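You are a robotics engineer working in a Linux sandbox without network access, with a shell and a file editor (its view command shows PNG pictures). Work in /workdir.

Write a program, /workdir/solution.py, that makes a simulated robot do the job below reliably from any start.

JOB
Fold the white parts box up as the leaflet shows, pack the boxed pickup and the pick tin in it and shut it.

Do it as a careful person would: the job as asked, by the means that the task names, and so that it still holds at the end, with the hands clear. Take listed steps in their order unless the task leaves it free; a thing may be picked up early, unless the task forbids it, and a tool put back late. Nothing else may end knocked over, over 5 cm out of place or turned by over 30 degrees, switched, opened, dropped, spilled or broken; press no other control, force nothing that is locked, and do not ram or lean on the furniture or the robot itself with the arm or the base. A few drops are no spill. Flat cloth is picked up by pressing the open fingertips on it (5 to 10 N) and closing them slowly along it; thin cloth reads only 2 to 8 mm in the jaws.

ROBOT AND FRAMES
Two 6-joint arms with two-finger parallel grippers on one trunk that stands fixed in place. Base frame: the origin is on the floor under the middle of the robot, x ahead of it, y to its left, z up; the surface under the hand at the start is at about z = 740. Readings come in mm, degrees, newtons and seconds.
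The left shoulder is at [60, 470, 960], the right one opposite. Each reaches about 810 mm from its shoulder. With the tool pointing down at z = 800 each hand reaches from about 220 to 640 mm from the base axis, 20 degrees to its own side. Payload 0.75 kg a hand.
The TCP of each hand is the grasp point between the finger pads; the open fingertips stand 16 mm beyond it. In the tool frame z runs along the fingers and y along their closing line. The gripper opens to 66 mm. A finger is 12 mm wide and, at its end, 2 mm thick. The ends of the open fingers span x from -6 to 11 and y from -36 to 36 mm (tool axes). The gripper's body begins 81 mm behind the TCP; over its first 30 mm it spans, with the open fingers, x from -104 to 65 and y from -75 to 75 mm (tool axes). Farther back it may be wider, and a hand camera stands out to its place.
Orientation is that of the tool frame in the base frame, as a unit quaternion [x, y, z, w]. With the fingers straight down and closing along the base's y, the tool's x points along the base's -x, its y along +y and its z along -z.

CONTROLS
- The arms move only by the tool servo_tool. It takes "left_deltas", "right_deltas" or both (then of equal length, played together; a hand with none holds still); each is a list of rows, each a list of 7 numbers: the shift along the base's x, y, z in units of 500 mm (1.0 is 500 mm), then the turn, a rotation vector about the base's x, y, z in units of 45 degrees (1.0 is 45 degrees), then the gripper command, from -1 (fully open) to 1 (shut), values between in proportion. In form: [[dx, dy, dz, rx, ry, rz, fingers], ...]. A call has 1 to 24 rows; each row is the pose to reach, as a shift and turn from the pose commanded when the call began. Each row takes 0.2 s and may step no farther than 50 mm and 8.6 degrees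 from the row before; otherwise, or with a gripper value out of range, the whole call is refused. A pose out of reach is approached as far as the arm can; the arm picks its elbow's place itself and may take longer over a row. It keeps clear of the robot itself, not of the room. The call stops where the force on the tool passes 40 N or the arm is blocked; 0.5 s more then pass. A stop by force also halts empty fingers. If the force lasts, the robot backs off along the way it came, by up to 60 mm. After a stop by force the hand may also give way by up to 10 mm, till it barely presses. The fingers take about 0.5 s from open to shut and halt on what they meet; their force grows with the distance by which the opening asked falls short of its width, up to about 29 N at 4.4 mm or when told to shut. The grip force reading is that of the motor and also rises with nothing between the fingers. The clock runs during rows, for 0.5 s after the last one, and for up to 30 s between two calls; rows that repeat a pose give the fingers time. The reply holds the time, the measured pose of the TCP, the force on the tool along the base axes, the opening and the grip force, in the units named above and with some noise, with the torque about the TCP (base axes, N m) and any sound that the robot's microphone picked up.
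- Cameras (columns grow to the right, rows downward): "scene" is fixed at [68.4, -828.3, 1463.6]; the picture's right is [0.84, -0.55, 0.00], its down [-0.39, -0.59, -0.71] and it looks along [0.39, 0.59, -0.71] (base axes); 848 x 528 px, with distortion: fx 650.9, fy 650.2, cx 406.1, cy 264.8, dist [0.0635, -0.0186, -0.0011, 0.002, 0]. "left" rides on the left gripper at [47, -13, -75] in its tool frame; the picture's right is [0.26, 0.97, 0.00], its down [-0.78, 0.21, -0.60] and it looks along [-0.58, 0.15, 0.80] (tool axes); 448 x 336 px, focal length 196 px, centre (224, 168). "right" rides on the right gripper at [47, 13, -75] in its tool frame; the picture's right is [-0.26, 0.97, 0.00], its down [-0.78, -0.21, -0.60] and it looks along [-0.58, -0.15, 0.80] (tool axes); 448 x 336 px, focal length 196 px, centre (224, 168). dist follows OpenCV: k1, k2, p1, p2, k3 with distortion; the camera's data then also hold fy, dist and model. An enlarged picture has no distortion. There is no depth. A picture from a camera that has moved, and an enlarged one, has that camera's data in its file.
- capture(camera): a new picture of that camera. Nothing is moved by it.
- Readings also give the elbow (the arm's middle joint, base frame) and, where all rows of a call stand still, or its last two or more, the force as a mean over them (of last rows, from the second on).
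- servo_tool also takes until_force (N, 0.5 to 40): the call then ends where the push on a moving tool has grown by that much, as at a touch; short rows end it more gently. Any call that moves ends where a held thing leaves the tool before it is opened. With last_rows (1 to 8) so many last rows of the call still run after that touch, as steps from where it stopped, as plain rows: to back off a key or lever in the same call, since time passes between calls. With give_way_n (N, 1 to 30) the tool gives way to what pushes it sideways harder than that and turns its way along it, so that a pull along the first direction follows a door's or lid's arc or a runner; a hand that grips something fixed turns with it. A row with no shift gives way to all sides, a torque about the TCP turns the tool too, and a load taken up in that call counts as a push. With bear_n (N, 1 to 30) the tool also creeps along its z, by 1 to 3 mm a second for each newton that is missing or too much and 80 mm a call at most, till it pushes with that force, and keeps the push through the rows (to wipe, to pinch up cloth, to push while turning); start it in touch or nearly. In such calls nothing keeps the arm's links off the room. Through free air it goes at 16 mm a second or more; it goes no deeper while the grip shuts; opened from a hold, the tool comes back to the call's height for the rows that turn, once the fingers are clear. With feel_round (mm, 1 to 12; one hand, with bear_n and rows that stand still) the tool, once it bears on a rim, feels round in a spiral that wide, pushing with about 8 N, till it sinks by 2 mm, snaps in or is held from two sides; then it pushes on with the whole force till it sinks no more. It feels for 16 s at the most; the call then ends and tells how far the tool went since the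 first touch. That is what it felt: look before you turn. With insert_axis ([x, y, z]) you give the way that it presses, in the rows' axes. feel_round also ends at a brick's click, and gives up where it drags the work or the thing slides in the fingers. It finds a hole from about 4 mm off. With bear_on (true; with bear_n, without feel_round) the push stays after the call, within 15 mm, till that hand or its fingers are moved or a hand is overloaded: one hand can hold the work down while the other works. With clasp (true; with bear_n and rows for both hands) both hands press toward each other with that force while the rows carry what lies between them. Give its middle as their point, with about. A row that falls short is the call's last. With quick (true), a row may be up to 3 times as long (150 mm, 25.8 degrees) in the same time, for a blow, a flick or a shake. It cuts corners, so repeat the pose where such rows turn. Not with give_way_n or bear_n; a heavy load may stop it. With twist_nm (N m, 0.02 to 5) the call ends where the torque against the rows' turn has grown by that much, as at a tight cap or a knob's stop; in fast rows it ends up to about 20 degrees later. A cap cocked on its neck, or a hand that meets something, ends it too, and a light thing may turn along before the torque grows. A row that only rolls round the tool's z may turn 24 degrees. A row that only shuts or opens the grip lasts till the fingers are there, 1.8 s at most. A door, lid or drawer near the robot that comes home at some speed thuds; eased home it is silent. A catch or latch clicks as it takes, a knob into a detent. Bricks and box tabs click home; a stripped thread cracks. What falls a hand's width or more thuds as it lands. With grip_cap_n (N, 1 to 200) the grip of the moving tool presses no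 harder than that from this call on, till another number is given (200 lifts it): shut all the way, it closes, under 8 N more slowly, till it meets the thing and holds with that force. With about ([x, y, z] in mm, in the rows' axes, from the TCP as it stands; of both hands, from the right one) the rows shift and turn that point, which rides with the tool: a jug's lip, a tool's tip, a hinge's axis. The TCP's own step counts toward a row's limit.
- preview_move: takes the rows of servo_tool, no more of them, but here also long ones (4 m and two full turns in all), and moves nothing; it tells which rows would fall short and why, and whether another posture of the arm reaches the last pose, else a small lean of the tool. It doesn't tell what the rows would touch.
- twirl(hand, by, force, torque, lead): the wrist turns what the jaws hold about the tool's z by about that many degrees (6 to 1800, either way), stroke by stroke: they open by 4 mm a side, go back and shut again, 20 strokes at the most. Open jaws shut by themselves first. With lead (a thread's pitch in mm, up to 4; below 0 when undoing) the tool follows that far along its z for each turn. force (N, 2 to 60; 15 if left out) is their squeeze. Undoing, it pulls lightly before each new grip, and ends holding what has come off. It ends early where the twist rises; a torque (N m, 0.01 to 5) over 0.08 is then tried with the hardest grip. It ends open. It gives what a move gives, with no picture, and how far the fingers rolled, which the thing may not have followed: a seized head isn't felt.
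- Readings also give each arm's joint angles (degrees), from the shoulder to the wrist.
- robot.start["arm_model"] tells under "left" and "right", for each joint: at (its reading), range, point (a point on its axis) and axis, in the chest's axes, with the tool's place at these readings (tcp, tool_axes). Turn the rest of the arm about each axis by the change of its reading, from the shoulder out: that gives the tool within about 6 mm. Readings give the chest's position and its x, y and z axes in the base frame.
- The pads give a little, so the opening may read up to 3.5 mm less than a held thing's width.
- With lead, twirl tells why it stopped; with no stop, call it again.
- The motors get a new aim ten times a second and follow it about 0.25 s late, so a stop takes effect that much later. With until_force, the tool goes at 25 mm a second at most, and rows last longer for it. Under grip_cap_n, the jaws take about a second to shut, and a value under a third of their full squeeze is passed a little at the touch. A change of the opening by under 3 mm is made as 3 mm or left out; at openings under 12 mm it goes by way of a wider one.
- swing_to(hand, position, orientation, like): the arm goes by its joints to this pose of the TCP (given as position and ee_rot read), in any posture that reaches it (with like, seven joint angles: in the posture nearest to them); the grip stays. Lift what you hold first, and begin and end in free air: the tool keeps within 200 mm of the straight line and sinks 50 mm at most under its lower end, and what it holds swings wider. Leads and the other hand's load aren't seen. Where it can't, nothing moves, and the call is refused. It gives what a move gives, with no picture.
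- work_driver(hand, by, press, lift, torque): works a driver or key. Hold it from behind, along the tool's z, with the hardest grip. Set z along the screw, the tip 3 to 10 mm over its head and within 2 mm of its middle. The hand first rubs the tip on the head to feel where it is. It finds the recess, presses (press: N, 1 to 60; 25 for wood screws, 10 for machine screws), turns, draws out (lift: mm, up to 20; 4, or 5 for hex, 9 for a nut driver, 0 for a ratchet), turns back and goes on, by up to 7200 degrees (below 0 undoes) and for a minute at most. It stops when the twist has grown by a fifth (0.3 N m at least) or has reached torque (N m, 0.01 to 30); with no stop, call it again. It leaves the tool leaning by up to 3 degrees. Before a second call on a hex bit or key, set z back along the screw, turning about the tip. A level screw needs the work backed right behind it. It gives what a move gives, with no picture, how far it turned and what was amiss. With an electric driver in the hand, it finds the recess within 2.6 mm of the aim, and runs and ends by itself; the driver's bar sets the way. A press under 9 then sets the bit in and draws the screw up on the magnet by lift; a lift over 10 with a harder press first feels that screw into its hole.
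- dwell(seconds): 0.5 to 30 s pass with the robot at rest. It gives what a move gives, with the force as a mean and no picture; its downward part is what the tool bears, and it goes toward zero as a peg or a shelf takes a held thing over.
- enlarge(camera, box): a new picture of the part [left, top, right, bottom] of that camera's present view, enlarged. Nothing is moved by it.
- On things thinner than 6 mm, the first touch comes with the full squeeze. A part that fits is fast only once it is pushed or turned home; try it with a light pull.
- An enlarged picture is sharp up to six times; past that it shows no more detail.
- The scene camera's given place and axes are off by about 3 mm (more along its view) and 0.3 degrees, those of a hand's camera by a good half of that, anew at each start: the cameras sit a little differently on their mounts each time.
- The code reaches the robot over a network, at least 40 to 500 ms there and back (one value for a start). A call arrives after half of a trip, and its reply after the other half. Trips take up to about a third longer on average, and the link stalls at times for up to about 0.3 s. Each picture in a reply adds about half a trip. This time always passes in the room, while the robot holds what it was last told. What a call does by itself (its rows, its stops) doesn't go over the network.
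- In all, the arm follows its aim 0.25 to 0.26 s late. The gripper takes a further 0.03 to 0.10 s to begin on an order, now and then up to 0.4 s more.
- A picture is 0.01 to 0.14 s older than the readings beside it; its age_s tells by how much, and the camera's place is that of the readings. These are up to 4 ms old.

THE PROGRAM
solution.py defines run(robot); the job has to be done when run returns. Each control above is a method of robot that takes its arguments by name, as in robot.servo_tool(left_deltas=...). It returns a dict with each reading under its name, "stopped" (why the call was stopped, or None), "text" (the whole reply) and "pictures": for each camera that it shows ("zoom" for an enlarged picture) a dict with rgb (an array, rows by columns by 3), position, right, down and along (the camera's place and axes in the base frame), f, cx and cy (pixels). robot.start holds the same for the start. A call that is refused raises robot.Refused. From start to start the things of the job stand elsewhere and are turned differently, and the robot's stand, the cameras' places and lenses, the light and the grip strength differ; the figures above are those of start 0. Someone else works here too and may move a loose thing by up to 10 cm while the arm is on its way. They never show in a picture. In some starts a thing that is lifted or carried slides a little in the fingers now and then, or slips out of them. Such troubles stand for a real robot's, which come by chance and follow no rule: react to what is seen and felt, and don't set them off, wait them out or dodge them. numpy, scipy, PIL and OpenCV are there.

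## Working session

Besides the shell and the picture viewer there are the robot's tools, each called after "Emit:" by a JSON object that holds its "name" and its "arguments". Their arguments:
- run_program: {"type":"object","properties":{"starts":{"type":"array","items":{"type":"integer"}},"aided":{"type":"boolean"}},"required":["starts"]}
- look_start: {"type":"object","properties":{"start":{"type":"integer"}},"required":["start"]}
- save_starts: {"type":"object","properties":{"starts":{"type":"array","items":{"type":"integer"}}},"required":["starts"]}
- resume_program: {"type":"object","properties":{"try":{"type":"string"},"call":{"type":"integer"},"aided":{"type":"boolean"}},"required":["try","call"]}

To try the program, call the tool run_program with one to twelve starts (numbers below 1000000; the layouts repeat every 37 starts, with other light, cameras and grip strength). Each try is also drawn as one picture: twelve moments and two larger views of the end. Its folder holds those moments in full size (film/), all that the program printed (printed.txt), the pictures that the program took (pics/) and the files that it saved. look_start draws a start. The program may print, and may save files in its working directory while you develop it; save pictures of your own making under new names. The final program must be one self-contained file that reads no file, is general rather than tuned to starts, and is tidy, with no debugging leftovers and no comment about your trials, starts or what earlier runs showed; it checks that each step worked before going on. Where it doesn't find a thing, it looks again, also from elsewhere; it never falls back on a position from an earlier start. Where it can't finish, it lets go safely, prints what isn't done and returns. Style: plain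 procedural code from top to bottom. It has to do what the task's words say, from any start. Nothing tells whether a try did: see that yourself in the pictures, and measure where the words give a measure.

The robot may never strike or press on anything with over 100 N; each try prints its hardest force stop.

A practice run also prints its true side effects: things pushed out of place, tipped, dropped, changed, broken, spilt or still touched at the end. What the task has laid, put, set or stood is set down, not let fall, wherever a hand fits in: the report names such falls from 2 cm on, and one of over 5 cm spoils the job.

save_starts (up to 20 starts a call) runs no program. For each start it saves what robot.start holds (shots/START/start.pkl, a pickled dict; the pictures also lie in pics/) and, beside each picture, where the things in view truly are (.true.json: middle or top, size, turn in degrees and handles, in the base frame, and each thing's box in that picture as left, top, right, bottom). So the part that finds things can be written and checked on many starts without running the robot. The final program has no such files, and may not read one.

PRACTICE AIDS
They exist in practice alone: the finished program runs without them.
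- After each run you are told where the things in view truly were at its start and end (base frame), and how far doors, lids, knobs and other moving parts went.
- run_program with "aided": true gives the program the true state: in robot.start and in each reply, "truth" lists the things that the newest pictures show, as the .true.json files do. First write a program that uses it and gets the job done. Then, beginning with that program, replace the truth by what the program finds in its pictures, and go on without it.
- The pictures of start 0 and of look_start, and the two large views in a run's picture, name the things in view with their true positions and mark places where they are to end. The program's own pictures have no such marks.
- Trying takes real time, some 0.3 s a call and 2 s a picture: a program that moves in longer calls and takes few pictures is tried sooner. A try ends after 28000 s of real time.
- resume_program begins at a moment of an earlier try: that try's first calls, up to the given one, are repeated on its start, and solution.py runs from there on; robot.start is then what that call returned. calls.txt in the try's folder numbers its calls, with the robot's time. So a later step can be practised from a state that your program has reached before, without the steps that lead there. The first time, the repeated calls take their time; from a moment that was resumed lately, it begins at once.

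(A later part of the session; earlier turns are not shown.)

```bash
cd /workdir && for s in 34 71 60 90 110; do echo "=== $s"; grep -n -B3 -A2 "STOP\|FAILED" runs/080_start$s/log.txt | cut -c1-200 | head -70; done
```

```text
=== 34
89-  choose right margin 8 (1, -10)
90-  look50 r161/167  box=[393.2 -35.3   0. ] off=[-0.8  3.7  0. ]
91-bite near side 43 r #195 tip=[-63.6 -16.2   2.8] miss=[ 0.7 -1.2 -0.2] F=[ 4  5 16] w=66.1/0.1 | Sn=44 box=394,-39,0 t0
92:   STOP stopped in row 9 (right hand): the held thing left the tool; the commanded pose is now the measured one
93-done inset 22 r #197 tip=[-68.  -14.3   5.1] miss=[0. 0. 0.] F=[-2 -3  5] w=10.4/1.9 | Sn=128 box=399,-40,-1 t0
94-  flight right [-10, 6]
--
177-  slide [292.5 -33.9  -2.7] [98.4 48.5  0. ] 2.675048460329802 {'left': (25, array([  0., 110.,   3.])), 'right': (24, array([   0., -210.,    3.]))}
178-  look79 l66/85 Efn=-25~1(-19) box=[292.6 -34.4  -2.8] off=[-2.4  2.6  0.2] BAD
179-  look80 r39/45 Efn=-25~1(-19) box=[292.8 -33.1  -2.5] off=[-2.2  3.9  0.5] BAD
180:   STOP stopped in row 3 (right hand): the force on the tool passed its limit at 40 N (the readings are from after the stop); the commanded pose is now the measured one
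181-  slid l #392 tip=[  0.3 107.1   6.3] miss=[0. 0. 0.] F=[1 0 2] w=0.0/0.0 | box=299,-35,-3 t0
182-  slid r #392 tip=[   2.3 -203.2    6.2] miss=[0. 0. 0.] F=[3 2 2] w=0.0/0.1 | 
--
237-  choose left margin 16 (1, 12)
238-  look100 NOFIT l17/70 Sn=85~1(89) Efn=-25~1(-19) box=[389.7   6.6  -1. ] off=[12.7  6.6  1. ]
239-  look101 s227/268 Sn=85~1(89) Efn=-25~1(-19) box=[375.2   5.2  -2. ] off=[-1.8  5.2  0. ] BAD
240:FAILED the box is not where it was 
241-STEP turn in the near front ear 1
242-  look102 s340/381 s410/481 Sn=88~0(89) Efn=1~1(-19) box=[374.9   4.6  -2. ] off=[-2.1  4.6  0. ] BAD
--
287-CHECKPOINT curled call 606
288-  choose left margin 25 (-1, 10)
289-  look119 l119/186 T=9~1(0) I=9~1(20) Sn=85~1(90) Ebn=94~1(89) box=[349.1 -36.3  -0.8] off=[2.1 4.7 1.2] BAD
290:   STOP stopped in row 8 (left hand): the force on the tool passed its limit at 40 N (the readings are from after the stop); the commanded pose is now the measured one
291:FAILED the left hand was stopped on its way 
292-STEP close the front wall 1
293-  look120 s339/439 s404/505 F=2~2(-0) T=9~1(0) I=5~4(20) box=[345.  -37.1  -1.5] off=[-2.   3.9  0.5] BAD
--
441-  look160 r75/82  box=[310.6 -30.9   4.6] off=[-2.4  4.1 -0.4]
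442-bite far wing -2 r #898 tip=[  73.1 -221.6    5. ] miss=[2.6 0.4 2. ] F=[-6 -3 24] w=61.0/1.3 | 
443-  gripped 53.5 expected 55.9
444:FAILED the right hand cannot reach its work 
445-STEP raise the far wing 1
446-  look161 s347/397 s390/443 Wf=-2~1(1) box=[310.7 -30.8   4.9] off=[-2.3  3.2 -0.1]
--
490-  look177 r79/83 Ebn=92~1(88) box=[308.6 -28.8   4.9] off=[-3.4  3.2 -0.1]
491-bite far wing 0 r #987 tip=[  71.9 -220.7    5.1] miss=[1.4 1.3 2.1] F=[-3 -2 24] w=60.5/1.5 | box=312,-32,5 t0
492-  gripped 55.2 expected 56.0
493:FAILED the right hand cannot reach its work 
494-STEP raise the far wing 2
495-  look178 s348/397 s391/443 Wf=-0~1(3) box=[308.4 -28.2   4.7] off=[-2.6  3.8 -0.3]
--
530-  slide [299.2 -20.1  -2.8] [ 49.5 -12.5   0. ] 2.8368178938686945 {'left': (25, array([ 0., 20.,  3.])), 'right': (24, array([   0., -210.,    3.]))}
531-  look192 l82/117  box=[299.3 -19.4  -2.7] off=[-2.7  3.6  0.3]
532-  look193 r65/70  box=[299.5 -19.2  -2.9] off=[-2.5  3.8  0.1]
533:   STOP stopped in row 3 (right hand): the force on the tool passed its limit at 40 N (the readings are from after the stop); the commanded pose is now the measured one
534-  slid l #1077 tip=[13.2 13.   6.4] miss=[0. 0. 0.] F=[ 5 -4  1] w=0.0/25.6 | Wf=95 box=315,-25,-3 t0
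535-  slid r #1077 tip=[   9.7 -206.9    7. ] miss=[0. 0. 0.] F=[3 1 2] w=0.0/0.0 | 
--
616-  look224 NOFIT s8/12 l19/20 L=69~4(67) P=105~8(108) box=[345.5 -33.1  -1.7] off=[-2.5  3.9  0.3]
617-    . l #1241 tip=[ 0.6 60.4 81.5] miss=[ 0.6 -3.7  2.8] F=[1 1 3] w=30.0/1.5 | L=72
618-    . l #1242 tip=[ 0.5 62.3 72.3] miss=[ 0.5 -3.8  2.4] F=[1 2 2] w=26.6/1.9 | B=86 L=78 P=106
619:   STOP stopped in row 3 (left hand): the held thing left the tool; the commanded pose is now the measured one
620-    . l #1244 tip=[-0.7 66.  60.7] miss=[0. 0. 0.] F=[ 4 -1 -2] w=20.4/2.9 | Ebf=90 Ebn=90 L=84 P=100
621-    . l #1245 tip=[ 0.4 55.1 75.1] miss=[ 0.4  2.6 -1.5] F=[-3  4  1] w=26.6/0.3 | P=92
=== 71
178-  slide [295.2 -32.6  -5. ] [93.8 50.9  0. ] 4.976885804767291 {'left': (25, array([  0., 110.,   3.])), 'right': (25, array([   0., -210.,    3.]))}
179-  look83 l87/94  box=[294.9 -32.8  -5. ] off=[-2.1  4.2  0. ]
180-  look84 r147/162  box=[296.  -31.5  -5. ] off=[-1.   5.5 -0. ]
181:   STOP stopped in row 4 (right hand): the force on the tool passed its limit at 40 N (the readings are from after the stop); the commanded pose is now the measured one
182-  slid l #379 tip=[ 11.4 116.3   4.4] miss=[0. 0. 0.] F=[2 0 5] w=0.0/18.4 | box=313,-30,-5 t0
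183-  slid r #379 tip=[  12.4 -197.4    7. ] miss=[0. 0. 0.] F=[2 0 3] w=0.0/0.0 | 
--
235-  choose right margin 25 
236-  look104 r187/222  box=[390.4   8.6   1.4] off=[-1.6  4.6  0.4]
237-   glide miss 10.4
238:   STOP stopped in row 11 (right hand): the force on the tool passed its limit at 40 N (the readings are from after the stop); the commanded pose is now the measured one
239:FAILED the right hand was stopped as it pressed 
240-STEP turn in the near front ear 1
241-  look105 s363/378 s453/528 Sn=89~0(90) Efn=-23~0(-22) box=[379.7  -2.8   3. ] off=[-1.3  5.2 -0. ]
--
422-  slide [295.9 -22.7  -3.3] [52.8 -9.2  0. ] 3.3339262475035847 {'left': (25, array([ 0., 20.,  3.])), 'right': (23, array([   0., -210.,    3.]))}
423-  look157 l78/115 Ebn=94~1(78) box=[296.2 -22.3  -3.2] off=[-1.8  4.7  0.8] BAD
424-  look158 r54/60 Ebn=94~1(78) box=[295.8 -22.2  -3.3] off=[-2.2  4.8  0.7] BAD
425:   STOP stopped in row 3 (right hand): the force on the tool passed its limit at 40 N (the readings are from after the stop); the commanded pose is now the measured one
426-  slid l #835 tip=[ 8.4 14.8  6.3] miss=[0. 0. 0.] F=[ 5 -5  3] w=0.0/8.7 | Wf=92 box=308,-28,-4 t0
427-  slid r #835 tip=[   5.4 -205.8    6.4] miss=[0. 0. 0.] F=[2 1 4] w=0.0/0.2 | 
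--
509-  look189 s71/77 l19/20 s151/181 l28/51 L=68~1(67) P=89~1(111) box=[351.7 -39.6  -2. ] off=[-2.3  4.4  1. ] BAD
510-    . l #996 tip=[ 0.3 61.6 80. ] miss=[ 0.3 -2.5  1.3] F=[1 0 3] w=29.6/2.2 | L=72 P=108
511-    . l #997 tip=[-0.  63.7 69.3] miss=[-0.  -2.4 -0.6] F=[-1  2  2] w=25.8/2.4 | B=86 L=79
512:   STOP stopped in row 3 (left hand): the held thing left the tool; the commanded pose is now the measured one
513-    . l #999 tip=[-0.2 65.6 61.1] miss=[0. 0. 0.] F=[ 5 -3 -2] w=21.0/4.3 | Ebf=90 Ebn=90 L=84
514-    . l #1000 tip=[ 2.  55.6 74.3] miss=[ 2.   3.1 -2.3] F=[-4  3  1] w=28.6/1.1 | P=92
=== 60
228-    . l #406 tip=[ 2.7 49.8 37.1] miss=[2.7 3.  0.8] F=[-3  3  5] w=44.0/1.4 | T=80 I=46
229-    . l #407 tip=[ 2.8 44.7 24.9] miss=[2.8 1.  1.6] F=[-1  4  5] w=41.1/1.9 | T=90 I=44
230-    . l #408 tip=[ 2.9 52.2 17.7] miss=[2.9 0.3 1.3] F=[ 2 -2  5] w=31.9/2.5 | Eff=91 Efn=91 F=90 T=97 I=52
231:   STOP stopped in row 3 (left hand): the held thing left the tool; the commanded pose is now the measured one
232-pinch -2 tip=[ 3.  70.8 17. ] lean=0.8 F=[ 3. -3.  2.] w=26.0/3.8 F=88.8 T=97.1 I=59.4 [386.0, -49.0, 741.0] 0
233-pinch 2 tip=[ 1.2 71.4 16.7] lean=1.7 F=[ 6. -8. -1.] w=22.9/14.8 F=88.8 T=96.2 I=63.6 [385.0, -50.0, 741.0] 0
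--
255-   glide miss 10.1
256-bite near wing -2 r #450 tip=[ -70.3 -220.5    3.6] miss=[0.2 1.5 0.6] F=[ 2  1 20] w=62.3/0.8 | Eff=90 Efn=90 T=94 I=85 box=383,-55,-1 t0
257-  gripped 57.2 expected 55.9
258:   STOP stopped in row 18 (right hand): the force on the tool passed its limit at 40 N (the readings are from after the stop); the commanded pose is now the measured one
259-done inset 12 r #452 tip=[ -73.  -220.1    5.8] miss=[0. 0. 0.] F=[1 1 5] w=48.8/3.1 | Wn=48
260-  look86 s246/314 r13/15 s279/349 r33/48 Ebf=100~1(95) Wf=-4~1(0) Wn=23~1(21) box=[385.2 -50.9  -0.9] off=[1.2 3.1 0.1] BAD
--
263-   glide miss 8.3
264-bite near wing 23 r #460 tip=[ -62.4 -221.8    4.1] miss=[0.3 0.2 1.1] F=[ 2  2 18] w=66.0/0.1 | Wn=21
265-  gripped 59.4 expected 61.0
266:   STOP stopped in row 9 (right hand): the force on the tool passed its limit at 40 N (the readings are from after the stop); the commanded pose is now the measured one
267-done inset 20 r #462 tip=[ -64.1 -221.6    5.6] miss=[0. 0. 0.] F=[1 2 7] w=49.5/2.7 | Wn=67
268-  look88 s315/386 r14/14 s362/432 r42/48 Wf=-3~1(1) Wn=34~1(33) box=[388.8 -48.5   0.1] off=[0.8 3.5 0.1]
--
383-    . l #687 tip=[-0.8 59.1 86.5] miss=[-0.8 -3.  -1.3] F=[0 1 2] w=28.4/2.7 | L=69 P=117
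384-  look134 s94/105 l16/19 s156/169 l17/51 T=90~2(94) I=90~2(86) L=72~1(69) P=86~1(117) box=[396.1 -44.9  -0.8] off=[ 3.1  2.1 -0.8] BAD
385-    . l #690 tip=[-2.5 59.2 79.9] miss=[-2.5 -4.9  1.2] F=[0 1 3] w=28.2/2.4 | Ebf=92 Ebn=91 B=86 L=74 P=115 box=393,-47,-1 t0
386:   STOP stopped in row 3 (left hand): the held thing left the tool; the commanded pose is now the measured one
387-    . l #692 tip=[-2.2 61.7 71.7] miss=[0. 0. 0.] F=[ 4 -2 -2] w=26.2/3.4 | Ebf=90 Ebn=89 L=78
388:   STOP stopped in row 3 (left hand): the held thing left the tool; the commanded pose is now the measured one
389-    . l #694 tip=[-1.6 64.8 60.8] miss=[0. 0. 0.] F=[ 0  2 -3] w=22.2/2.5 | L=84 P=109
390-    . l #695 tip=[ 0.6 56.7 74. ] miss=[ 0.6  4.3 -2.6] F=[-5  4  1] w=26.6/0.3 | P=92
=== 90
105-  slide [380.  -97.9  -3. ] [11.9  3.5  0. ] 2.9835590404552113 {'left': (25, array([  0., 110.,   3.])), 'right': (25, array([   0., -210.,    3.]))}
106-  look56 l107/121  box=[380.1 -98.3  -2.8] off=[5.1 3.7 0.2]
107-  look57 r99/105  box=[381.1 -97.3  -3.1] off=[ 6.1  4.7 -0.1]
108:   STOP stopped in row 3 (right hand): the force on the tool passed its limit at 40 N (the readings are from after the stop); the commanded pose is now the measured one
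109-  slid l #226 tip=[  0.9 108.2   4. ] miss=[0. 0. 0.] F=[ 4 -1  4] w=0.0/0.1 | Sf=28 Sn=89 box=382,-100,-2 t0
110-  slid r #226 tip=[   1.9 -203.9    7.4] miss=[0. 0. 0.] F=[4 2 3] w=0.0/0.1 | 
--
138-  slide [379.2 -94.8  -5.7] [12.8  1.   0. ] 5.71363175221575 {'left': (25, array([  0., 110.,   3.])), 'right': (25, array([   0., -210.,    3.]))}
139-  look68 l124/141  box=[379.9 -94.5  -5.5] off=[5.9 4.5 0.5]
140-  look69 r91/99  box=[380.1 -93.6  -5.9] off=[6.1 5.4 0.1]
141:   STOP stopped in row 3 (right hand): the force on the tool passed its limit at 40 N (the readings are from after the stop); the commanded pose is now the measured one
142-  slid l #297 tip=[  2.2 106.4   4. ] miss=[0. 0. 0.] F=[2 0 3] w=0.0/10.3 | Sf=90 Eff=-24 Ebf=-24 box=379,-98,-5 t0
143-  slid r #297 tip=[   1.3 -206.     7.2] miss=[0. 0. 0.] F=[2 1 5] w=0.0/0.1 | 
--
286-    . l #532 tip=[-1.3 52.3 48.3] miss=[-1.3  0.1  0.3] F=[-1 -1  2] w=46.8/1.2 | F=90 T=73 I=35
287-    . l #533 tip=[ 0.8 47.2 38.9] miss=[0.8 0.4 2.5] F=[-3  3  4] w=43.9/1.2 | T=86 I=33
288-    . l #534 tip=[ 3.3 43.2 28.2] miss=[ 3.3 -0.5  5. ] F=[-2  3  5] w=40.8/0.5 | Eff=92 Efn=92 T=96
289:   STOP stopped in row 3 (left hand): the held thing left the tool; the commanded pose is now the measured one
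290-    . l #536 tip=[ 2.2 51.5 18.4] miss=[0. 0. 0.] F=[-3  5  6] w=30.4/2.2 | T=98 I=51
291-pinch -2 tip=[ 0.3 69.3 15.6] lean=-1.9 F=[-4.  6.  3.] w=26.8/3.2 F=89.5 T=97.2 I=59.2 [377.0, -53.0, 741.0] 0
--
489-set l #931 tip=[-35.8 198.5  10.8] miss=[ 2.8 -0.5 -0.7] F=[-2  2  1] w=47.8/17.7 | 
490-  see tin s [(array([368.9, 210.2,   3. ]), 0.4)] || [ 364.  202.  749. -128.    0.]
491-  look196 s162/178  box=[396.2   7.8  -1.1] off=[ 4.2  4.8 -0.1]
492:FAILED the tin is not in the box 
493-STEP pack the box 1
494-  look197 s165/178  box=[396.2   7.8  -1.1] off=[ 4.2  4.8 -0.1]
--
587-set l #1123 tip=[-20.6 200.3  10.1] miss=[-1.1 -0.3 -1.4] F=[-1  0  1] w=47.6/17.7 | 
588-  see tin s [(array([387.2, 211.4,  -3. ]), 0.8), (array([386.1, 210.8,  -3. ]), 1.0)] || [ 381.  204.  749. -134.    0.]
589-  look250 s173/187  box=[395.6   6.7  -1.7] off=[3.6 4.7 0.3]
590:FAILED the tin is not in the box 
591-STEP pack the box 2
592-  look251 s175/187  box=[395.6   6.7  -1.7] off=[3.6 4.7 0.3]
--
685-set l #1317 tip=[ -3.1 204.1  10.3] miss=[ 1.4  0.8 -1.2] F=[-1  1  1] w=47.6/17.5 | box=390,5,-2 t0
686-  see tin s [(array([405.3, 216.6,   8.2]), 0.6)] || [ 398.  208.  749. -136.    0.]
687-  look304 s190/207  box=[394.2   9.8  -2.1] off=[ 4.2  4.8 -0.1]
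688:FAILED the tin is not in the box 
689-STEP pack the box 3
690-  look305 s195/208  box=[394.1   9.8  -2.1] off=[ 4.1  4.8 -0.1]
--
742-    . l #1418 tip=[ 1.4 62.1 87.7] miss=[ 1.4  0.1 -0.1] F=[-1  2  2] w=30.4/1.3 | 
743-  look324 s63/110 l0/19 s102/171 l2/27 I=90~2(86) L=68~1(71) P=104~5(113) box=[398.  -49.5  -3.2] off=[ 1.  -1.5 -0.2] BAD
744-    . l #1421 tip=[-0.5 61.1 80.4] miss=[-0.5 -3.1  1.7] F=[-5  6  1] w=29.6/1.3 | L=73 P=118
745:   STOP stopped in row 3 (left hand): the held thing left the tool; the commanded pose is now the measured one
746:   STOP stopped in row 1 (left hand): the held thing left the tool; the commanded pose is now the measured one
747-    . l #1424 tip=[-0.3 63.6 71. ] miss=[0. 0. 0.] F=[ 0  0 -1] w=26.0/2.9 | L=78 P=120
748:   STOP stopped in row 3 (left hand): the held thing left the tool; the commanded pose is now the measured one
749:   STOP stopped in row 2 (left hand): the held thing left the tool; the commanded pose is now the measured one
750-    . l #1427 tip=[-2.  63.6 63.1] miss=[0. 0. 0.] F=[ 3 -2 -3] w=21.3/3.2 | B=87 L=83 P=125 box=396,-50,-3 t0
751-    . l #1428 tip=[ 2.3 57.9 72.7] miss=[ 2.3  5.4 -3.9] F=[-4  2  2] w=27.8/0.6 | L=86 P=92
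=== 110
113-  choose right margin 13 (1, 0)
114-  look57 r107/117  box=[382.3 -97.8  -2.6] off=[-1.7  0.2  0.4]
115-bite far side 46 r #233 tip=[ 64.6 -13.9   3.7] miss=[2.  1.1 0.7] F=[ 2  2 19] w=66.1/0.0 | Sf=46 box=384,-98,-3 t0
116:   STOP stopped in row 9 (right hand): the held thing left the tool; the commanded pose is now the measured one
117-done inset 24 r #235 tip=[ 67.9 -14.6   7.7] miss=[0. 0. 0.] F=[1 1 3] w=11.5/1.8 | Sf=131
118-  look58 s349/363 r27/27 s456/480 r89/101 Sf=70~0(71) Eff=-1~1(-1) Ebf=-3~1(-1) box=[379.5 -98.5  -2.7] off=[-1.5  0.5  0.3]
--
263-    . l #489 tip=[ 0.3 53.  38.5] miss=[0.3 6.2 2.2] F=[-4  2  5] w=44.2/0.2 | F=91 T=82 I=41
264-    . l #490 tip=[ 1.3 46.1 27.9] miss=[1.3 2.4 4.7] F=[-3  2  4] w=41.4/0.5 | Eff=90 Efn=90 F=88 T=92
265-    . l #491 tip=[ 1.9 55.  20.3] miss=[1.9 3.1 3.9] F=[-6  6  5] w=29.1/2.8 | Sn=90 F=89 T=97 I=51
266:   STOP stopped in row 3 (left hand): the held thing left the tool; the commanded pose is now the measured one
267-pinch -2 tip=[ 1.9 71.9 18.9] lean=0.6 F=[ 3. -3.  1.] w=26.6/3.3 F=88.7 T=97.2 I=55.3 [393.0, -39.0, 741.0] 0
268-pinch 2 tip=[ 1.3 71.5 18.9] lean=2.1 F=[ 6. -6. -1.] w=21.3/6.3 F=88.8 T=96.7 I=62.8 [392.0, -42.0, 742.0] 0
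--
291-   glide miss 6.6
292-bite near wing 1 r #537 tip=[ -70.7 -221.3    3.3] miss=[-0.2  0.7  0.3] F=[ 3  0 22] w=60.8/0.0 | F=90 T=93 I=86 box=389,-39,-1 t0
293-  gripped 54.3 expected 56.0
294:   STOP stopped in row 18 (right hand): the force on the tool passed its limit at 40 N (the readings are from after the stop); the commanded pose is now the measured one
295-done inset 12 r #539 tip=[ -71.8 -219.7    4.7] miss=[0. 0. 0.] F=[-1  0  6] w=51.8/0.2 | Wn=20
296-  look101 s344/376 r14/16 s390/422 r45/49 Wn=21~1(20) box=[390.1 -35.3  -0.8] off=[-0.9  1.7  0.2]
--
435-  look156 s88/103 l16/19 s174/205 l12/36 L=71~1(70) P=76~1(119) box=[391.1 -34.7   1.3] off=[-1.9  0.3  0.3] BAD
436-    . l #811 tip=[ 1.4 57.8 77.2] miss=[ 1.4 -6.4 -1.5] F=[1 2 4] w=30.0/2.0 | Ebf=90 Ebn=89 L=74 P=118
437-    . l #812 tip=[ 1.  59.4 68.1] miss=[ 1.  -6.8 -1.7] F=[2 0 2] w=26.3/3.1 | L=79 P=121
438:   STOP stopped in row 2 (left hand): the held thing left the tool; the commanded pose is now the measured one
439:   STOP stopped in row 3 (left hand): the held thing left the tool; the commanded pose is now the measured one
440-    . l #815 tip=[-3.  63.7 62.6] miss=[0. 0. 0.] F=[ 0  1 -1] w=22.4/2.9 | B=88 L=81 P=124 box=390,-34,2 t0
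441-    . l #816 tip=[ 1.5 58.9 71.7] miss=[ 1.5  6.4 -5. ] F=[-3  3  2] w=28.8/0.2 | L=83 P=95
```

```bash
cd /workdir && awk '/STEP pack the box 0/{f=1} f' runs/080_start90/log.txt | grep -v "choose" | cut -c1-210 | head -75; echo ......; awk '/STEP pack the box 3/{f=1} f' runs/080_start90/log.txt | grep -v "choose" | cut -c1-210 | head -24
```

```text
STEP pack the box 0
  see pickup s [(array([329.2, 297.6, -92.5]), 1.4)] || [321. 280. 753. -90.   3.]
  look135 s198/226  box=[398.  -22.8  -5.2] off=[ 4.   5.2 -0.2]
  slide [398.  -22.8  -5.2] [-9.  32.1  0. ] 5.197326417832133 {'left': (25, array([ 0., 20.,  3.])), 'right': (25, array([   0., -210.,    3.]))}
  look136 l87/117 I=90~1(86) box=[398.4 -22.7  -5.2] off=[ 4.4  5.3 -0.2]
  look137 r77/106 I=90~1(86) box=[398.1 -22.2  -5.3] off=[ 4.1  5.8 -0.3]
  slid l #715 tip=[-10.9  47.6   6. ] miss=[0.9 0.9 0.6] F=[ 3 -2  5] w=0.3/0.2 | P=55 box=393,2,-1 t0
  slid r #715 tip=[   7.9 -176.     6.7] miss=[ 2.3 -2.7  2.5] F=[ 1  1 14] w=0.0/0.1 | 
  look138 s178/198  box=[396.7   8.2  -0.8] off=[3.7 6.2 0.2]
  carry pickup (np.float64(17.0), 0, array([329.2, 297.6, -92.5, 740. ]), array([360.6,   0.7,  89.2, 743. ]))
  see pickup l [(array([320.5, 283.9,  90.5]), 0.3)] || [321. 280. 753. -90.   3.]
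  see pickup s [(array([329. , 297.3,  87.9]), 1.4)] || [321. 280. 753. -90.   3.]
  look141 s166/182  box=[396.9   8.4  -0.8] off=[3.9 6.4 0.2]
  look142 s168/184  box=[396.9   8.4  -0.8] off=[3.9 6.4 0.2]
  carry pickup (np.float64(17.0), 0, array([329. , 297.3, 267.9, 740. ]), array([360.7,   0.9,  89.2, 743. ]))
  see pickup l [(array([320.8, 283.9,  90.7]), 0.3)] || [321. 280. 753. -90.   3.]
  see pickup l [(array([321.4, 283.9,  90.1]), 0.3)] || [321. 280. 753. -90.   3.]
took pickup l #736 tip=[-78.1 274.8  12.3] miss=[ 1.1  0.4 -0.2] F=[ 3 -1 -2] w=44.2/19.2 | 
  look145 NOFIT l22/75 I=90~2(86) box=[396.9   8.4  -0.8] off=[3.9 6.4 0.2]
  look146 s151/166 I=90~2(86) box=[396.9   8.4  -0.8] off=[3.9 6.4 0.2]
set l #743 tip=[-35.6  -8.3  15.1] miss=[ 0.4 -0.3  0.6] F=[0 0 4] w=44.2/19.2 | 
   glide miss 7.6
  see pickup l [(array([362.8,   0.5,  89.8]), 0.3)] || [359.  -5. 753.  90.   0.]
  see tin s [(array([350.9, 214.3,   3.3]), 0.6)] || [ 345.  205.  749. -119.    0.]
  look149 s163/182  box=[396.5   7.7  -0.8] off=[3.5 5.7 0.2]
  carry tin (np.float64(12.398733587684902), 0, array([350.9, 214.3, 280. , 740. ]), array([355.9, -33.7,  89.2, 743. ]))
  see tin l [(array([346.4, 209.4,   0.6]), 0.4)] || [ 345.  205.  749. -119.    0.]
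  see tin l [(array([347.2, 209.2,   1.2]), 0.4)] || [ 345.  205.  749. -119.    0.]
took tin l #759 tip=[-51.9 201.3  12. ] miss=[ 0.3  0.5 -0.5] F=[-1  1  0] w=48.4/19.1 | 
  look152 l92/114 I=90~2(86) box=[397.    7.3  -0.9] off=[4.  5.3 0.1]
set l #765 tip=[-37.  -48.3  30.1] miss=[ 3.  -6.3 15.6] F=[-2  2 24] w=47.8/17.4 | 
  comes down on something
set l #769 tip=[-52.  200.4  10.7] miss=[ 1.  -0.6 -0.8] F=[0 0 1] w=47.8/17.7 | 
  see tin s [(array([355.4, 211.2,   3.2]), 0.6)] || [ 350.  202.  749. -121.    0.]
  look154 s167/183  box=[396.6   7.6  -0.9] off=[3.6 5.6 0.1]
  look155 s165/183  box=[396.6   7.5  -0.9] off=[3.6 5.5 0.1]
  carry tin (np.float64(6.317947106992506), 0, array([355.4, 211.2, 280. , 740. ]), array([355.9, -33.9,  89.1, 743. ]))
  see tin l [(array([350.6, 206.6,   0.5]), 0.3)] || [ 350.  202.  749. -121.    0.]
  see tin l [(array([351.5, 206.5,   1.2]), 0.4)] || [ 350.  202.  749. -121.    0.]
took tin l #783 tip=[-47.2 198.   12.4] miss=[ 1.1 -0.2 -0.1] F=[-2  3  1] w=48.4/16.9 | 
  look158 l95/115 I=90~2(86) box=[397.3   6.9  -1. ] off=[ 4.3  4.9 -0. ]
set l #789 tip=[-37.5 -47.1  30.3] miss=[ 2.5 -5.1 15.8] F=[-2  4 22] w=47.6/18.7 | 
  comes down on something
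set l #793 tip=[-49.5 200.2  10.1] miss=[-0.2  1.5 -1.4] F=[1 0 2] w=47.6/18.6 | 
  see tin s [(array([357.1, 212. ,   2.7]), 0.7)] || [ 351.  203.  749. -122.    0.]
  look160 s165/183  box=[396.7   7.2  -0.9] off=[3.7 5.2 0.1]
  look161 s167/184  box=[396.6   7.1  -0.9] off=[3.6 5.1 0.1]
  carry tin (np.float64(4.891958158434889), 0, array([357.1, 212. , 280. , 740. ]), array([356. , -34.2,  89.1, 743. ]))
  see tin l [(array([352.8, 207.2,  -0.3]), 0.4)] || [ 351.  203.  749. -122.    0.]
  see tin l [(array([353. , 207.2,  -0.1]), 0.4)] || [ 351.  203.  749. -122.    0.]
took tin l #807 tip=[-47.  199.1  13. ] miss=[-0.2 -0.2  0.5] F=[ 3 -2 -4] w=48.1/17.3 | 
  look164 l94/124 I=90~2(86) box=[397.3   6.9  -1. ] off=[ 4.3  4.9 -0. ]
set l #813 tip=[-36.8 -49.9  30.4] miss=[ 3.2 -7.9 15.9] F=[ 0  1 21] w=47.6/19.1 | 
  comes down on something
set l #817 tip=[-48.5 200.3   9.2] miss=[-0.7  0.8 -2.3] F=[-2  1  1] w=47.6/18.5 | 
  see tin s [(array([358.4, 212.3,   2.7]), 0.7)] || [ 352.  203.  749. -123.    0.]
  look166 s174/183  box=[396.2   8.1  -0.9] off=[3.2 5.1 0.1]
  look167 s171/184  box=[396.2   8.2  -0.9] off=[3.2 5.2 0.1]
  carry tin (np.float64(5.625059568973214), 0, array([358.4, 212.3, 280. , 740. ]), array([355.5, -33.2,  89.1, 743. ]))
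  see tin l [(array([353.4, 207.2,   0.5]), 0.4)] || [ 352.  203.  749. -123.    0.]
  see tin l [(array([354.2, 207.1,  -2.1]), 0.4)] || [ 352.  203.  749. -123.    0.]
took tin l #831 tip=[-45.1 198.4  12.8] miss=[0.  0.1 0.3] F=[-2  1  5] w=48.1/19.1 | 
  look170 l95/115 I=90~2(86) box=[396.9   7.8  -1. ] off=[ 3.9  4.8 -0. ]
set l #837 tip=[-36.6 -48.8  30.3] miss=[ 3.4 -6.8 15.8] F=[-4  7 22] w=47.6/17.3 | 
  comes down on something
set l #841 tip=[-47.5 199.5   9.6] miss=[-1.3  1.  -1.9] F=[1 0 1] w=47.6/17.5 | box=392,4,-1 t0
  see tin s [(array([359.5, 212.2,   3.6]), 0.5)] || [ 353.  203.  749. -124.    0.]
  look172 s169/181  box=[395.4   9.4  -1. ] off=[3.4 5.4 0. ]
  look173 s166/179  box=[395.4   9.4  -1. ] off=[3.4 5.4 0. ]
  carry tin (np.float64(7.409300327301025), 0, array([359.5, 212.2, 280. , 740. ]), array([355., -15.,  89., 743.]))
  see tin l [(array([354.5, 206.7,  -2.6]), 0.4)] || [ 353.  203.  749. -124.    0.]
  see tin l [(array([355.3, 206.8,   4.4]), 0.3)] || [ 353.  203.  749. -124.    0.]
took tin l #855 tip=[-39.6 196.1  14.2] miss=[ 3.7 -0.6  1.7] F=[ 2 -2 -4] w=48.1/18.8 | 
  look176 l72/112 I=90~2(86) box=[395.7   9.1  -1.1] off=[ 3.7  5.1 -0.1]
set l #861 tip=[-37.5 -30.4  30.4] miss=[ 2.5 -5.4 15.9] F=[-5  7 23] w=47.6/16.9 | 
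......
STEP pack the box 3
  look305 s195/208  box=[394.1   9.8  -2.1] off=[ 4.1  4.8 -0.1]
  see pickup s [] || [370. -25. 753.  89.   0.]
  see pickup l [(array([374.1, -19.7,  88.8]), 0.4)] || [370. -25. 753.  89.   0.]
  see tin s [(array([405.3, 216.6,   8.7]), 0.6)] || [ 398.  208.  749. -136.    0.]
  look309 s193/207  box=[394.1   9.9  -2.1] off=[ 4.1  4.9 -0.1]
  slide [394.1   9.9  -2.1] [-2.1  0.   0. ] 0.0 {'right': (25, array([   0., -160.,    3.]))}
  look310 r148/179 I=90~3(86) box=[394.5  10.2  -2. ] off=[4.5 5.2 0. ]
  slid r #1336 tip=[  -4.4 -155.7    8.1] miss=[ 0.4 -0.5  2.7] F=[-2  0 12] w=0.0/25.9 | 
  look311 s199/216  box=[393.9   9.8  -2.1] off=[ 3.9  4.8 -0.1]
  carry tin (np.float64(-10.070221407888468), 12, array([405.3, 216.6, 340. , 740. ]), array([432.9, -16.6,  87.9, 743. ]))
  see tin l [(array([399.8, 212.4,  -0.1]), 0.1)] || [ 398.  208.  749. -136.    0.]
  see tin l [(array([400.3, 213. ,  -1.1]), 0.2), (array([400.2, 212.6,  -0.8]), 0.2)] || [ 398.  208.  749. -136.    0.]
took tin l #1347 tip=[ -0.6 203.5  12.7] miss=[ 0.3  0.2 -0.6] F=[-1  0  2] w=48.1/18.7 | 
  look314 l110/173  box=[393.7   9.8  -1.9] off=[3.7 4.8 0.1]
set l #1353 tip=[ 37.9 -26.1  15.7] miss=[-2.1 -1.1  0.4] F=[ 1 -1  8] w=48.1/19.4 | Sf=90 box=392,5,-3 t0
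  see tin l [(array([437.1, -20.1,   1.1]), 0.1)] || [433. -25. 752. -29.   0.]
STEP shut the lid 0
  slide [393.7   9.8  -1.9] [  0.4 -64.8   0. ] 0.0 {'right': (25, array([   0., -160.,    3.]))}
  look316 NOFIT r50/155 Ebn=89~1(84) box=[393.7   9.8  -1.9] off=[-3.3  4.8  1.1]
  look317 s274/317 I=91~2(86) Ebn=89~1(84) box=[400.3   9.2  -2.8] off=[3.3 4.2 0.2]
  slid r #1367 tip=[   0.2 -215.5    7.9] miss=[0.7 3.9 2.5] F=[4 3 5] w=0.0/25.9 | Ebn=84 box=397,-48,-3 t0
  look318 s194/219  box=[400.7 -44.5  -2.9] off=[4.7 4.5 0.1]
  look319 l106/139 I=91~2(86) Ebn=88~1(84) box=[401.6 -45.2  -2.7] off=[5.6 3.8 0.3]
```

```bash
cd /workdir && sed -n 425,500p runs/080_start34/log.txt | cut -c1-190; sed -n 170,186p runs/080_start34/log.txt | cut -c1-190; sed -n 225,241p runs/080_start71/log.txt | cut -c1-190
```

```text
  look154 r59/66  box=[390.2   9.3  -1.1] off=[-1.8  4.3 -0.1]
bite near wing 54 r #864 tip=[ -48.6 -221.5    4.4] miss=[0.1 0.5 1.4] F=[ 2  2 18] w=66.1/0.1 | 
done inset 34 r #866 tip=[ -49.9 -220.9    6. ] miss=[-1.   1.1  2.9] F=[-12  -6  29] w=10.6/11.6 | Wn=161
  look155 s212/218 r21/22 s252/257 r52/56 Wn=84~0(85) box=[395.3  11.9  -0.6] off=[-2.7  3.9  0.4]
  choose right margin 19 (1, 0)
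  look156 r60/74  box=[395.3  12.   -0.6] off=[-2.7  4.   0.4]
bite near wing 84 r #874 tip=[ -37.4 -221.5    4.8] miss=[0.1 0.5 1.8] F=[ 4  4 18] w=59.9/2.1 | Wn=85 box=398,8,-1 t0
done inset 45 r #876 tip=[ -38.4 -221.     5.9] miss=[0.4 1.  2.1] F=[-8 -3 25] w=8.1/0.0 | Wn=172
  look157 s187/195 r21/21 s231/241 r56/56 Wn=92~0(92) box=[399.4  13.2   0. ] off=[-2.6  4.2  0. ]
STEP raise the far wing 0
  slide [399.4  13.2   0. ] [-97.4 -48.2   0. ] 0.0 {'right': (25, array([  0., -20.,   3.]))}
  flight right [-11, 4]
  look158 r95/100  box=[398.   12.3   0. ] off=[-4.   3.3  0. ]
  slid r #888 tip=[-96.1 -63.9   5.5] miss=[ 2.3 -1.5  1.3] F=[0 0 8] w=0.0/5.8 | Wn=92 box=313,-35,5 t0
  look159 s386/443  box=[310.3 -31.    4.8] off=[-2.7  4.  -0.2]
  choose right margin 6 (-1, -10)
  look160 r75/82  box=[310.6 -30.9   4.6] off=[-2.4  4.1 -0.4]
bite far wing -2 r #898 tip=[  73.1 -221.6    5. ] miss=[2.6 0.4 2. ] F=[-6 -3 24] w=61.0/1.3 | 
  gripped 53.5 expected 55.9
FAILED the right hand cannot reach its work 
STEP raise the far wing 1
  look161 s347/397 s390/443 Wf=-2~1(1) box=[310.7 -30.8   4.9] off=[-2.3  3.2 -0.1]
  slide [310.7 -30.8   4.9] [-9.  -3.4  0. ] -4.901239665758173 {'left': (25, array([ 0., 20.,  3.])), 'right': (25, array([   0., -210.,    3.]))}
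  look162 l74/107  box=[311.  -30.1   4.9] off=[-2.   3.9 -0.1]
  look163 r75/99  box=[311.1 -29.7   4.8] off=[-1.9  4.3 -0.2]
  slid l #915 tip=[-12.1  12.9   5.7] miss=[-2.1  1.2  0.3] F=[ 0  0 14] w=0.0/0.1 | box=305,-37,3 t0
  slid r #915 tip=[ -24.1 -211.9    6.8] miss=[ 7.  -2.7  1.4] F=[ 1 -2 11] w=0.0/23.5 | 
  look164 s391/444  box=[302.4 -33.3   3.1] off=[-2.6  3.7  0.1]
  choose right margin 20 (1, -10)
  look165 r161/193  box=[302.5 -32.2   3. ] off=[-2.5  4.8 -0. ]
bite far wing -2 r #926 tip=[  70.9 -220.8    4.8] miss=[0.4 1.2 1.8] F=[-9 -5 24] w=59.6/0.2 | 
  gripped 54.9 expected 55.9
done inset 12 r #928 tip=[  79.1 -225.     7.9] miss=[-10.2  -3.  -11.9] F=[ 0 -1  1] w=0.0/25.8 | box=308,-38,3 t0
  look166 s216/233 r105/113 s260/279 r150/159 Wf=-2~1(0) box=[303.  -33.5   3.3] off=[-3.   3.5  0.3]
  choose right margin 18 (1, -10)
  look167 r185/211  box=[302.7 -32.5   3.1] off=[-3.3  4.5  0.1]
bite far wing -2 r #936 tip=[  70.6 -223.2    4.4] miss=[ 0.1 -1.2  1.4] F=[-4 -3 27] w=60.8/3.3 | box=306,-37,3 t0
  gripped 56.3 expected 55.9
done inset 12 r #938 tip=[  78.7 -222.4    7.9] miss=[-10.6  -0.4 -12. ] F=[0 0 2] w=0.0/0.5 | box=309,-36,4 t0
  look168 s213/229 r112/119 s254/275 r157/165 Wf=-2~1(1) Ebn=92~1(88) box=[304.8 -31.1   3.6] off=[-2.2  3.9  0.6]
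  choose right margin 15 (1, -10)
  look169 r169/201 Ebn=92~1(88) box=[304.6 -29.8   3.4] off=[-2.4  5.2  0.4]
bite far wing -2 r #946 tip=[  71.1 -220.6    5.2] miss=[0.6 1.4 2.2] F=[-10  -6  29] w=59.4/0.1 | box=307,-35,3 t0
  gripped 52.6 expected 55.9
done inset 12 r #948 tip=[  80.4 -221.7    8. ] miss=[ -8.9   0.3 -11.9] F=[1 1 2] w=0.0/12.5 | box=310,-35,4 t0
  look170 s211/232 r102/110 s252/278 r146/155 Wf=-2~1(0) box=[305.8 -30.5   4.2] off=[-3.2  3.5  0.2]
  choose right margin 11 (1, -10)
  look171 r187/216  box=[305.9 -29.1   4.1] off=[-3.1  4.9  0.1]
bite far wing -2 r #956 tip=[  72.1 -220.5    4.7] miss=[1.6 1.5 1.7] F=[-7 -4 26] w=59.6/0.0 | 
  gripped 53.5 expected 55.9
done inset 12 r #958 tip=[  78.9 -223.8    6.2] miss=[-10.3  -1.8 -13.7] F=[ 0 -1  2] w=0.0/22.5 | 
  look172 s215/235 r99/107 s257/282 r144/153 Wf=-1~1(1) Ebn=92~1(88) box=[306.2 -29.7   4.1] off=[-2.8  3.3  0.1]
  choose right margin 11 (1, -10)
  look173 r188/217 Ebn=92~1(88) box=[305.9 -28.7   4. ] off=[-3.1  4.3 -0. ]
bite far wing -1 r #966 tip=[  70.2 -221.6    4.4] miss=[-0.3  0.4  1.4] F=[-4 -3 27] w=61.0/3.5 | box=309,-33,4 t0
  gripped 56.6 expected 55.9
done inset 12 r #968 tip=[  78.2 -223.2    8.5] miss=[-11.1  -1.2 -11.4] F=[0 0 2] w=0.0/0.0 | box=312,-33,5 t0
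  look174 s213/234 r111/118 s256/280 r156/164 Wf=-1~1(1) Ebn=92~1(88) box=[307.1 -29.1   4.4] off=[-2.9  3.9  0.4]
  choose right margin 7 (1, -10)
  look175 r182/210 Ebn=92~1(88) box=[306.8 -28.2   4.2] off=[-3.2  4.8  0.2]
bite far wing -1 r #976 tip=[  70.7 -220.5    5.2] miss=[0.2 1.5 2.2] F=[-9 -3 25] w=59.9/0.0 | box=310,-33,4 t0
  gripped 53.5 expected 56.0
done inset 12 r #978 tip=[  79.1 -223.2    8.4] miss=[-10.1  -1.2 -11.5] F=[1 1 2] w=0.0/25.6 | Wf=3 box=313,-34,5 t0
  look176 s213/232 r107/113 s256/278 r153/159 Wf=0~1(3) Ebn=92~1(88) box=[308.7 -28.7   5.1] off=[-3.3  3.3  0.1]
  choose right margin 6 (-1, -10)
  look177 r79/83 Ebn=92~1(88) box=[308.6 -28.8   4.9] off=[-3.4  3.2 -0.1]
bite far wing 0 r #987 tip=[  71.9 -220.7    5.1] miss=[1.4 1.3 2.1] F=[-3 -2 24] w=60.5/1.5 | box=312,-32,5 t0
  gripped 55.2 expected 56.0
FAILED the right hand cannot reach its work 
STEP raise the far wing 2
  look178 s348/397 s391/443 Wf=-0~1(3) box=[308.4 -28.2   4.7] off=[-2.6  3.8 -0.3]
  slide [308.4 -28.2   4.7] [-6.9 -6.3  0. ] -4.732810510723289 {'left': (25, array([ 0., 20.,  3.])), 'right': (25, array([   0., -210.,    3.]))}
  look179 l63/97 Ebn=92~1(88) box=[308.7 -28.2   4.7] off=[-2.3  3.8 -0.3]
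  look180 r76/101 Ebn=92~1(88) box=[309.  -27.8   4.6] off=[-2.   4.2 -0.4]
  slid l #1004 tip=[-9.1  9.5  5.7] miss=[-1.1  0.6  0.2] F=[-3  2 13] w=0.0/0.0 | box=305,-37,3 t0
  slid r #1004 tip=[ -19.6 -213.5    6.8] miss=[ 8.8 -1.5  1.3] F=[-1 -2 12] w=0.3/0.0 | 
far back ear r #369 tip=[ 43.2 -70.9  11.7] miss=[ 0.3  1.9 -0.9] F=[-2 -4  1] w=53.2/0.1 | Sf=87 Ebf=104
far back ear r #370 tip=[ 70.  -39.6  12.2] miss=[ 1.3 -0.8 -0.4] F=[-2 -3  1] w=17.9/0.6 | Sf=93 Ebf=160
far back ear r #371 tip=[ 82.8 -37.1  12.6] miss=[ 0.1 -2.   0. ] F=[-4 -7  5] w=7.6/24.5 | Sf=94 Ebf=172
far back ear r #372 tip=[ 42.1 -77.1  12.1] miss=[-0.5 -0.4 -0.6] F=[ 3  4 -2] w=58.2/0.0 | Sf=88 Ebf=95
far back ear r #373 tip=[ 46.1 -95.2  13.4] miss=[0.4 0.2 0.8] F=[ 0  2 -2] w=55.2/0.0 | 
  look78 s223/308 r118/137 s308/416 r132/161 Sf=87~0(88) Ebf=92~1(94) Efn=-25~1(-19) Ebn=-23~0(-18) box=[292.5 -33.9  -2.7] off=[-2.5  3.1  0.3] BAD
STEP turn in the near back ear 0
  slide [292.5 -33.9  -2.7] [98.4 48.5  0. ] 2.675048460329802 {'left': (25, array([  0., 110.,   3.])), 'right': (24, array([   0., -210.,    3.]))}
  look79 l66/85 Efn=-25~1(-19) box=[292.6 -34.4  -2.8] off=[-2.4  2.6  0.2] BAD
  look80 r39/45 Efn=-25~1(-19) box=[292.8 -33.1  -2.5] off=[-2.2  3.9  0.5] BAD
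   STOP stopped in row 3 (right hand): the force on the tool passed its limit at 40 N (the readings are from after the stop); the commanded pose is now the measured one
  slid l #392 tip=[  0.3 107.1   6.3] miss=[0. 0. 0.] F=[1 0 2] w=0.0/0.0 | box=299,-35,-3 t0
  slid r #392 tip=[   2.3 -203.2    6.2] miss=[0. 0. 0.] F=[3 2 2] w=0.0/0.1 | 
  look81 s381/501 Efn=-25~1(-19) box=[297.1 -32.3  -2.7] off=[-1.9  3.7  0.3] BAD
  slide [297.1 -32.3  -2.7] [93.8 46.7  0. ] 2.710720177054653 {'left': (25, array([  0., 110.,   3.])), 'right': (24, array([   0., -210.,    3.]))}
  look82 l71/88 Efn=-25~1(-19) box=[297.2 -32.3  -2.7] off=[-1.8  3.7  0.3] BAD
  look83 r43/60 Efn=-25~1(-19) box=[297.5 -31.5  -2.5] off=[-1.5  4.5  0.5] BAD
far front ear l #460 tip=[43.3 75.5 14.8] miss=[ 0.8 -1.1  0.2] F=[ 3 -4 -1] w=57.8/0.1 | Sf=86 Eff=94
far front ear l #461 tip=[46.1 94.7 15.2] miss=[ 0.4 -0.8  0.6] F=[ 3 -5 -2] w=57.8/0.0 | 
  look100 s265/277 l75/76 s315/333 l115/125 Sf=85~0(86) Eff=95~0(94) box=[307.3 -28.5   3. ] off=[-1.7  4.5  0. ]
STEP turn in the near front ear 0
  slide [307.3 -28.5   3. ] [87.6 33.9  0. ] -3.048958625113788 {'left': (25, array([  0., 110.,   3.])), 'right': (25, array([   0., -210.,    3.]))}
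  look101 l90/102  box=[307.4 -28.5   3.1] off=[-1.6  4.5  0.1]
  look102 r84/93  box=[307.6 -27.4   3.4] off=[-1.4  5.6  0.4]
  slid l #479 tip=[ 89.2 141.9   4. ] miss=[-0.   1.7 -1.5] F=[-3  2 12] w=0.0/6.7 | box=392,4,1 t0
  slid r #479 tip=[  77.9 -174.     7. ] miss=[ 4.2 -3.   1.5] F=[ 0 -1 12] w=0.0/1.9 | 
  look103 s445/491  box=[390.7   8.7   1.3] off=[-1.3  4.7  0.3]
  choose right margin 25 
  look104 r187/222  box=[390.4   8.6   1.4] off=[-1.6  4.6  0.4]
   glide miss 10.4
   STOP stopped in row 11 (right hand): the force on the tool passed its limit at 40 N (the readings are from after the stop); the commanded pose is now the measured one
FAILED the right hand was stopped as it pressed 
STEP turn in the near front ear 1
  look105 s363/378 s453/528 Sn=89~0(90) Efn=-23~0(-22) box=[379.7  -2.8   3. ] off=[-1.3  5.2 -0. ]
```

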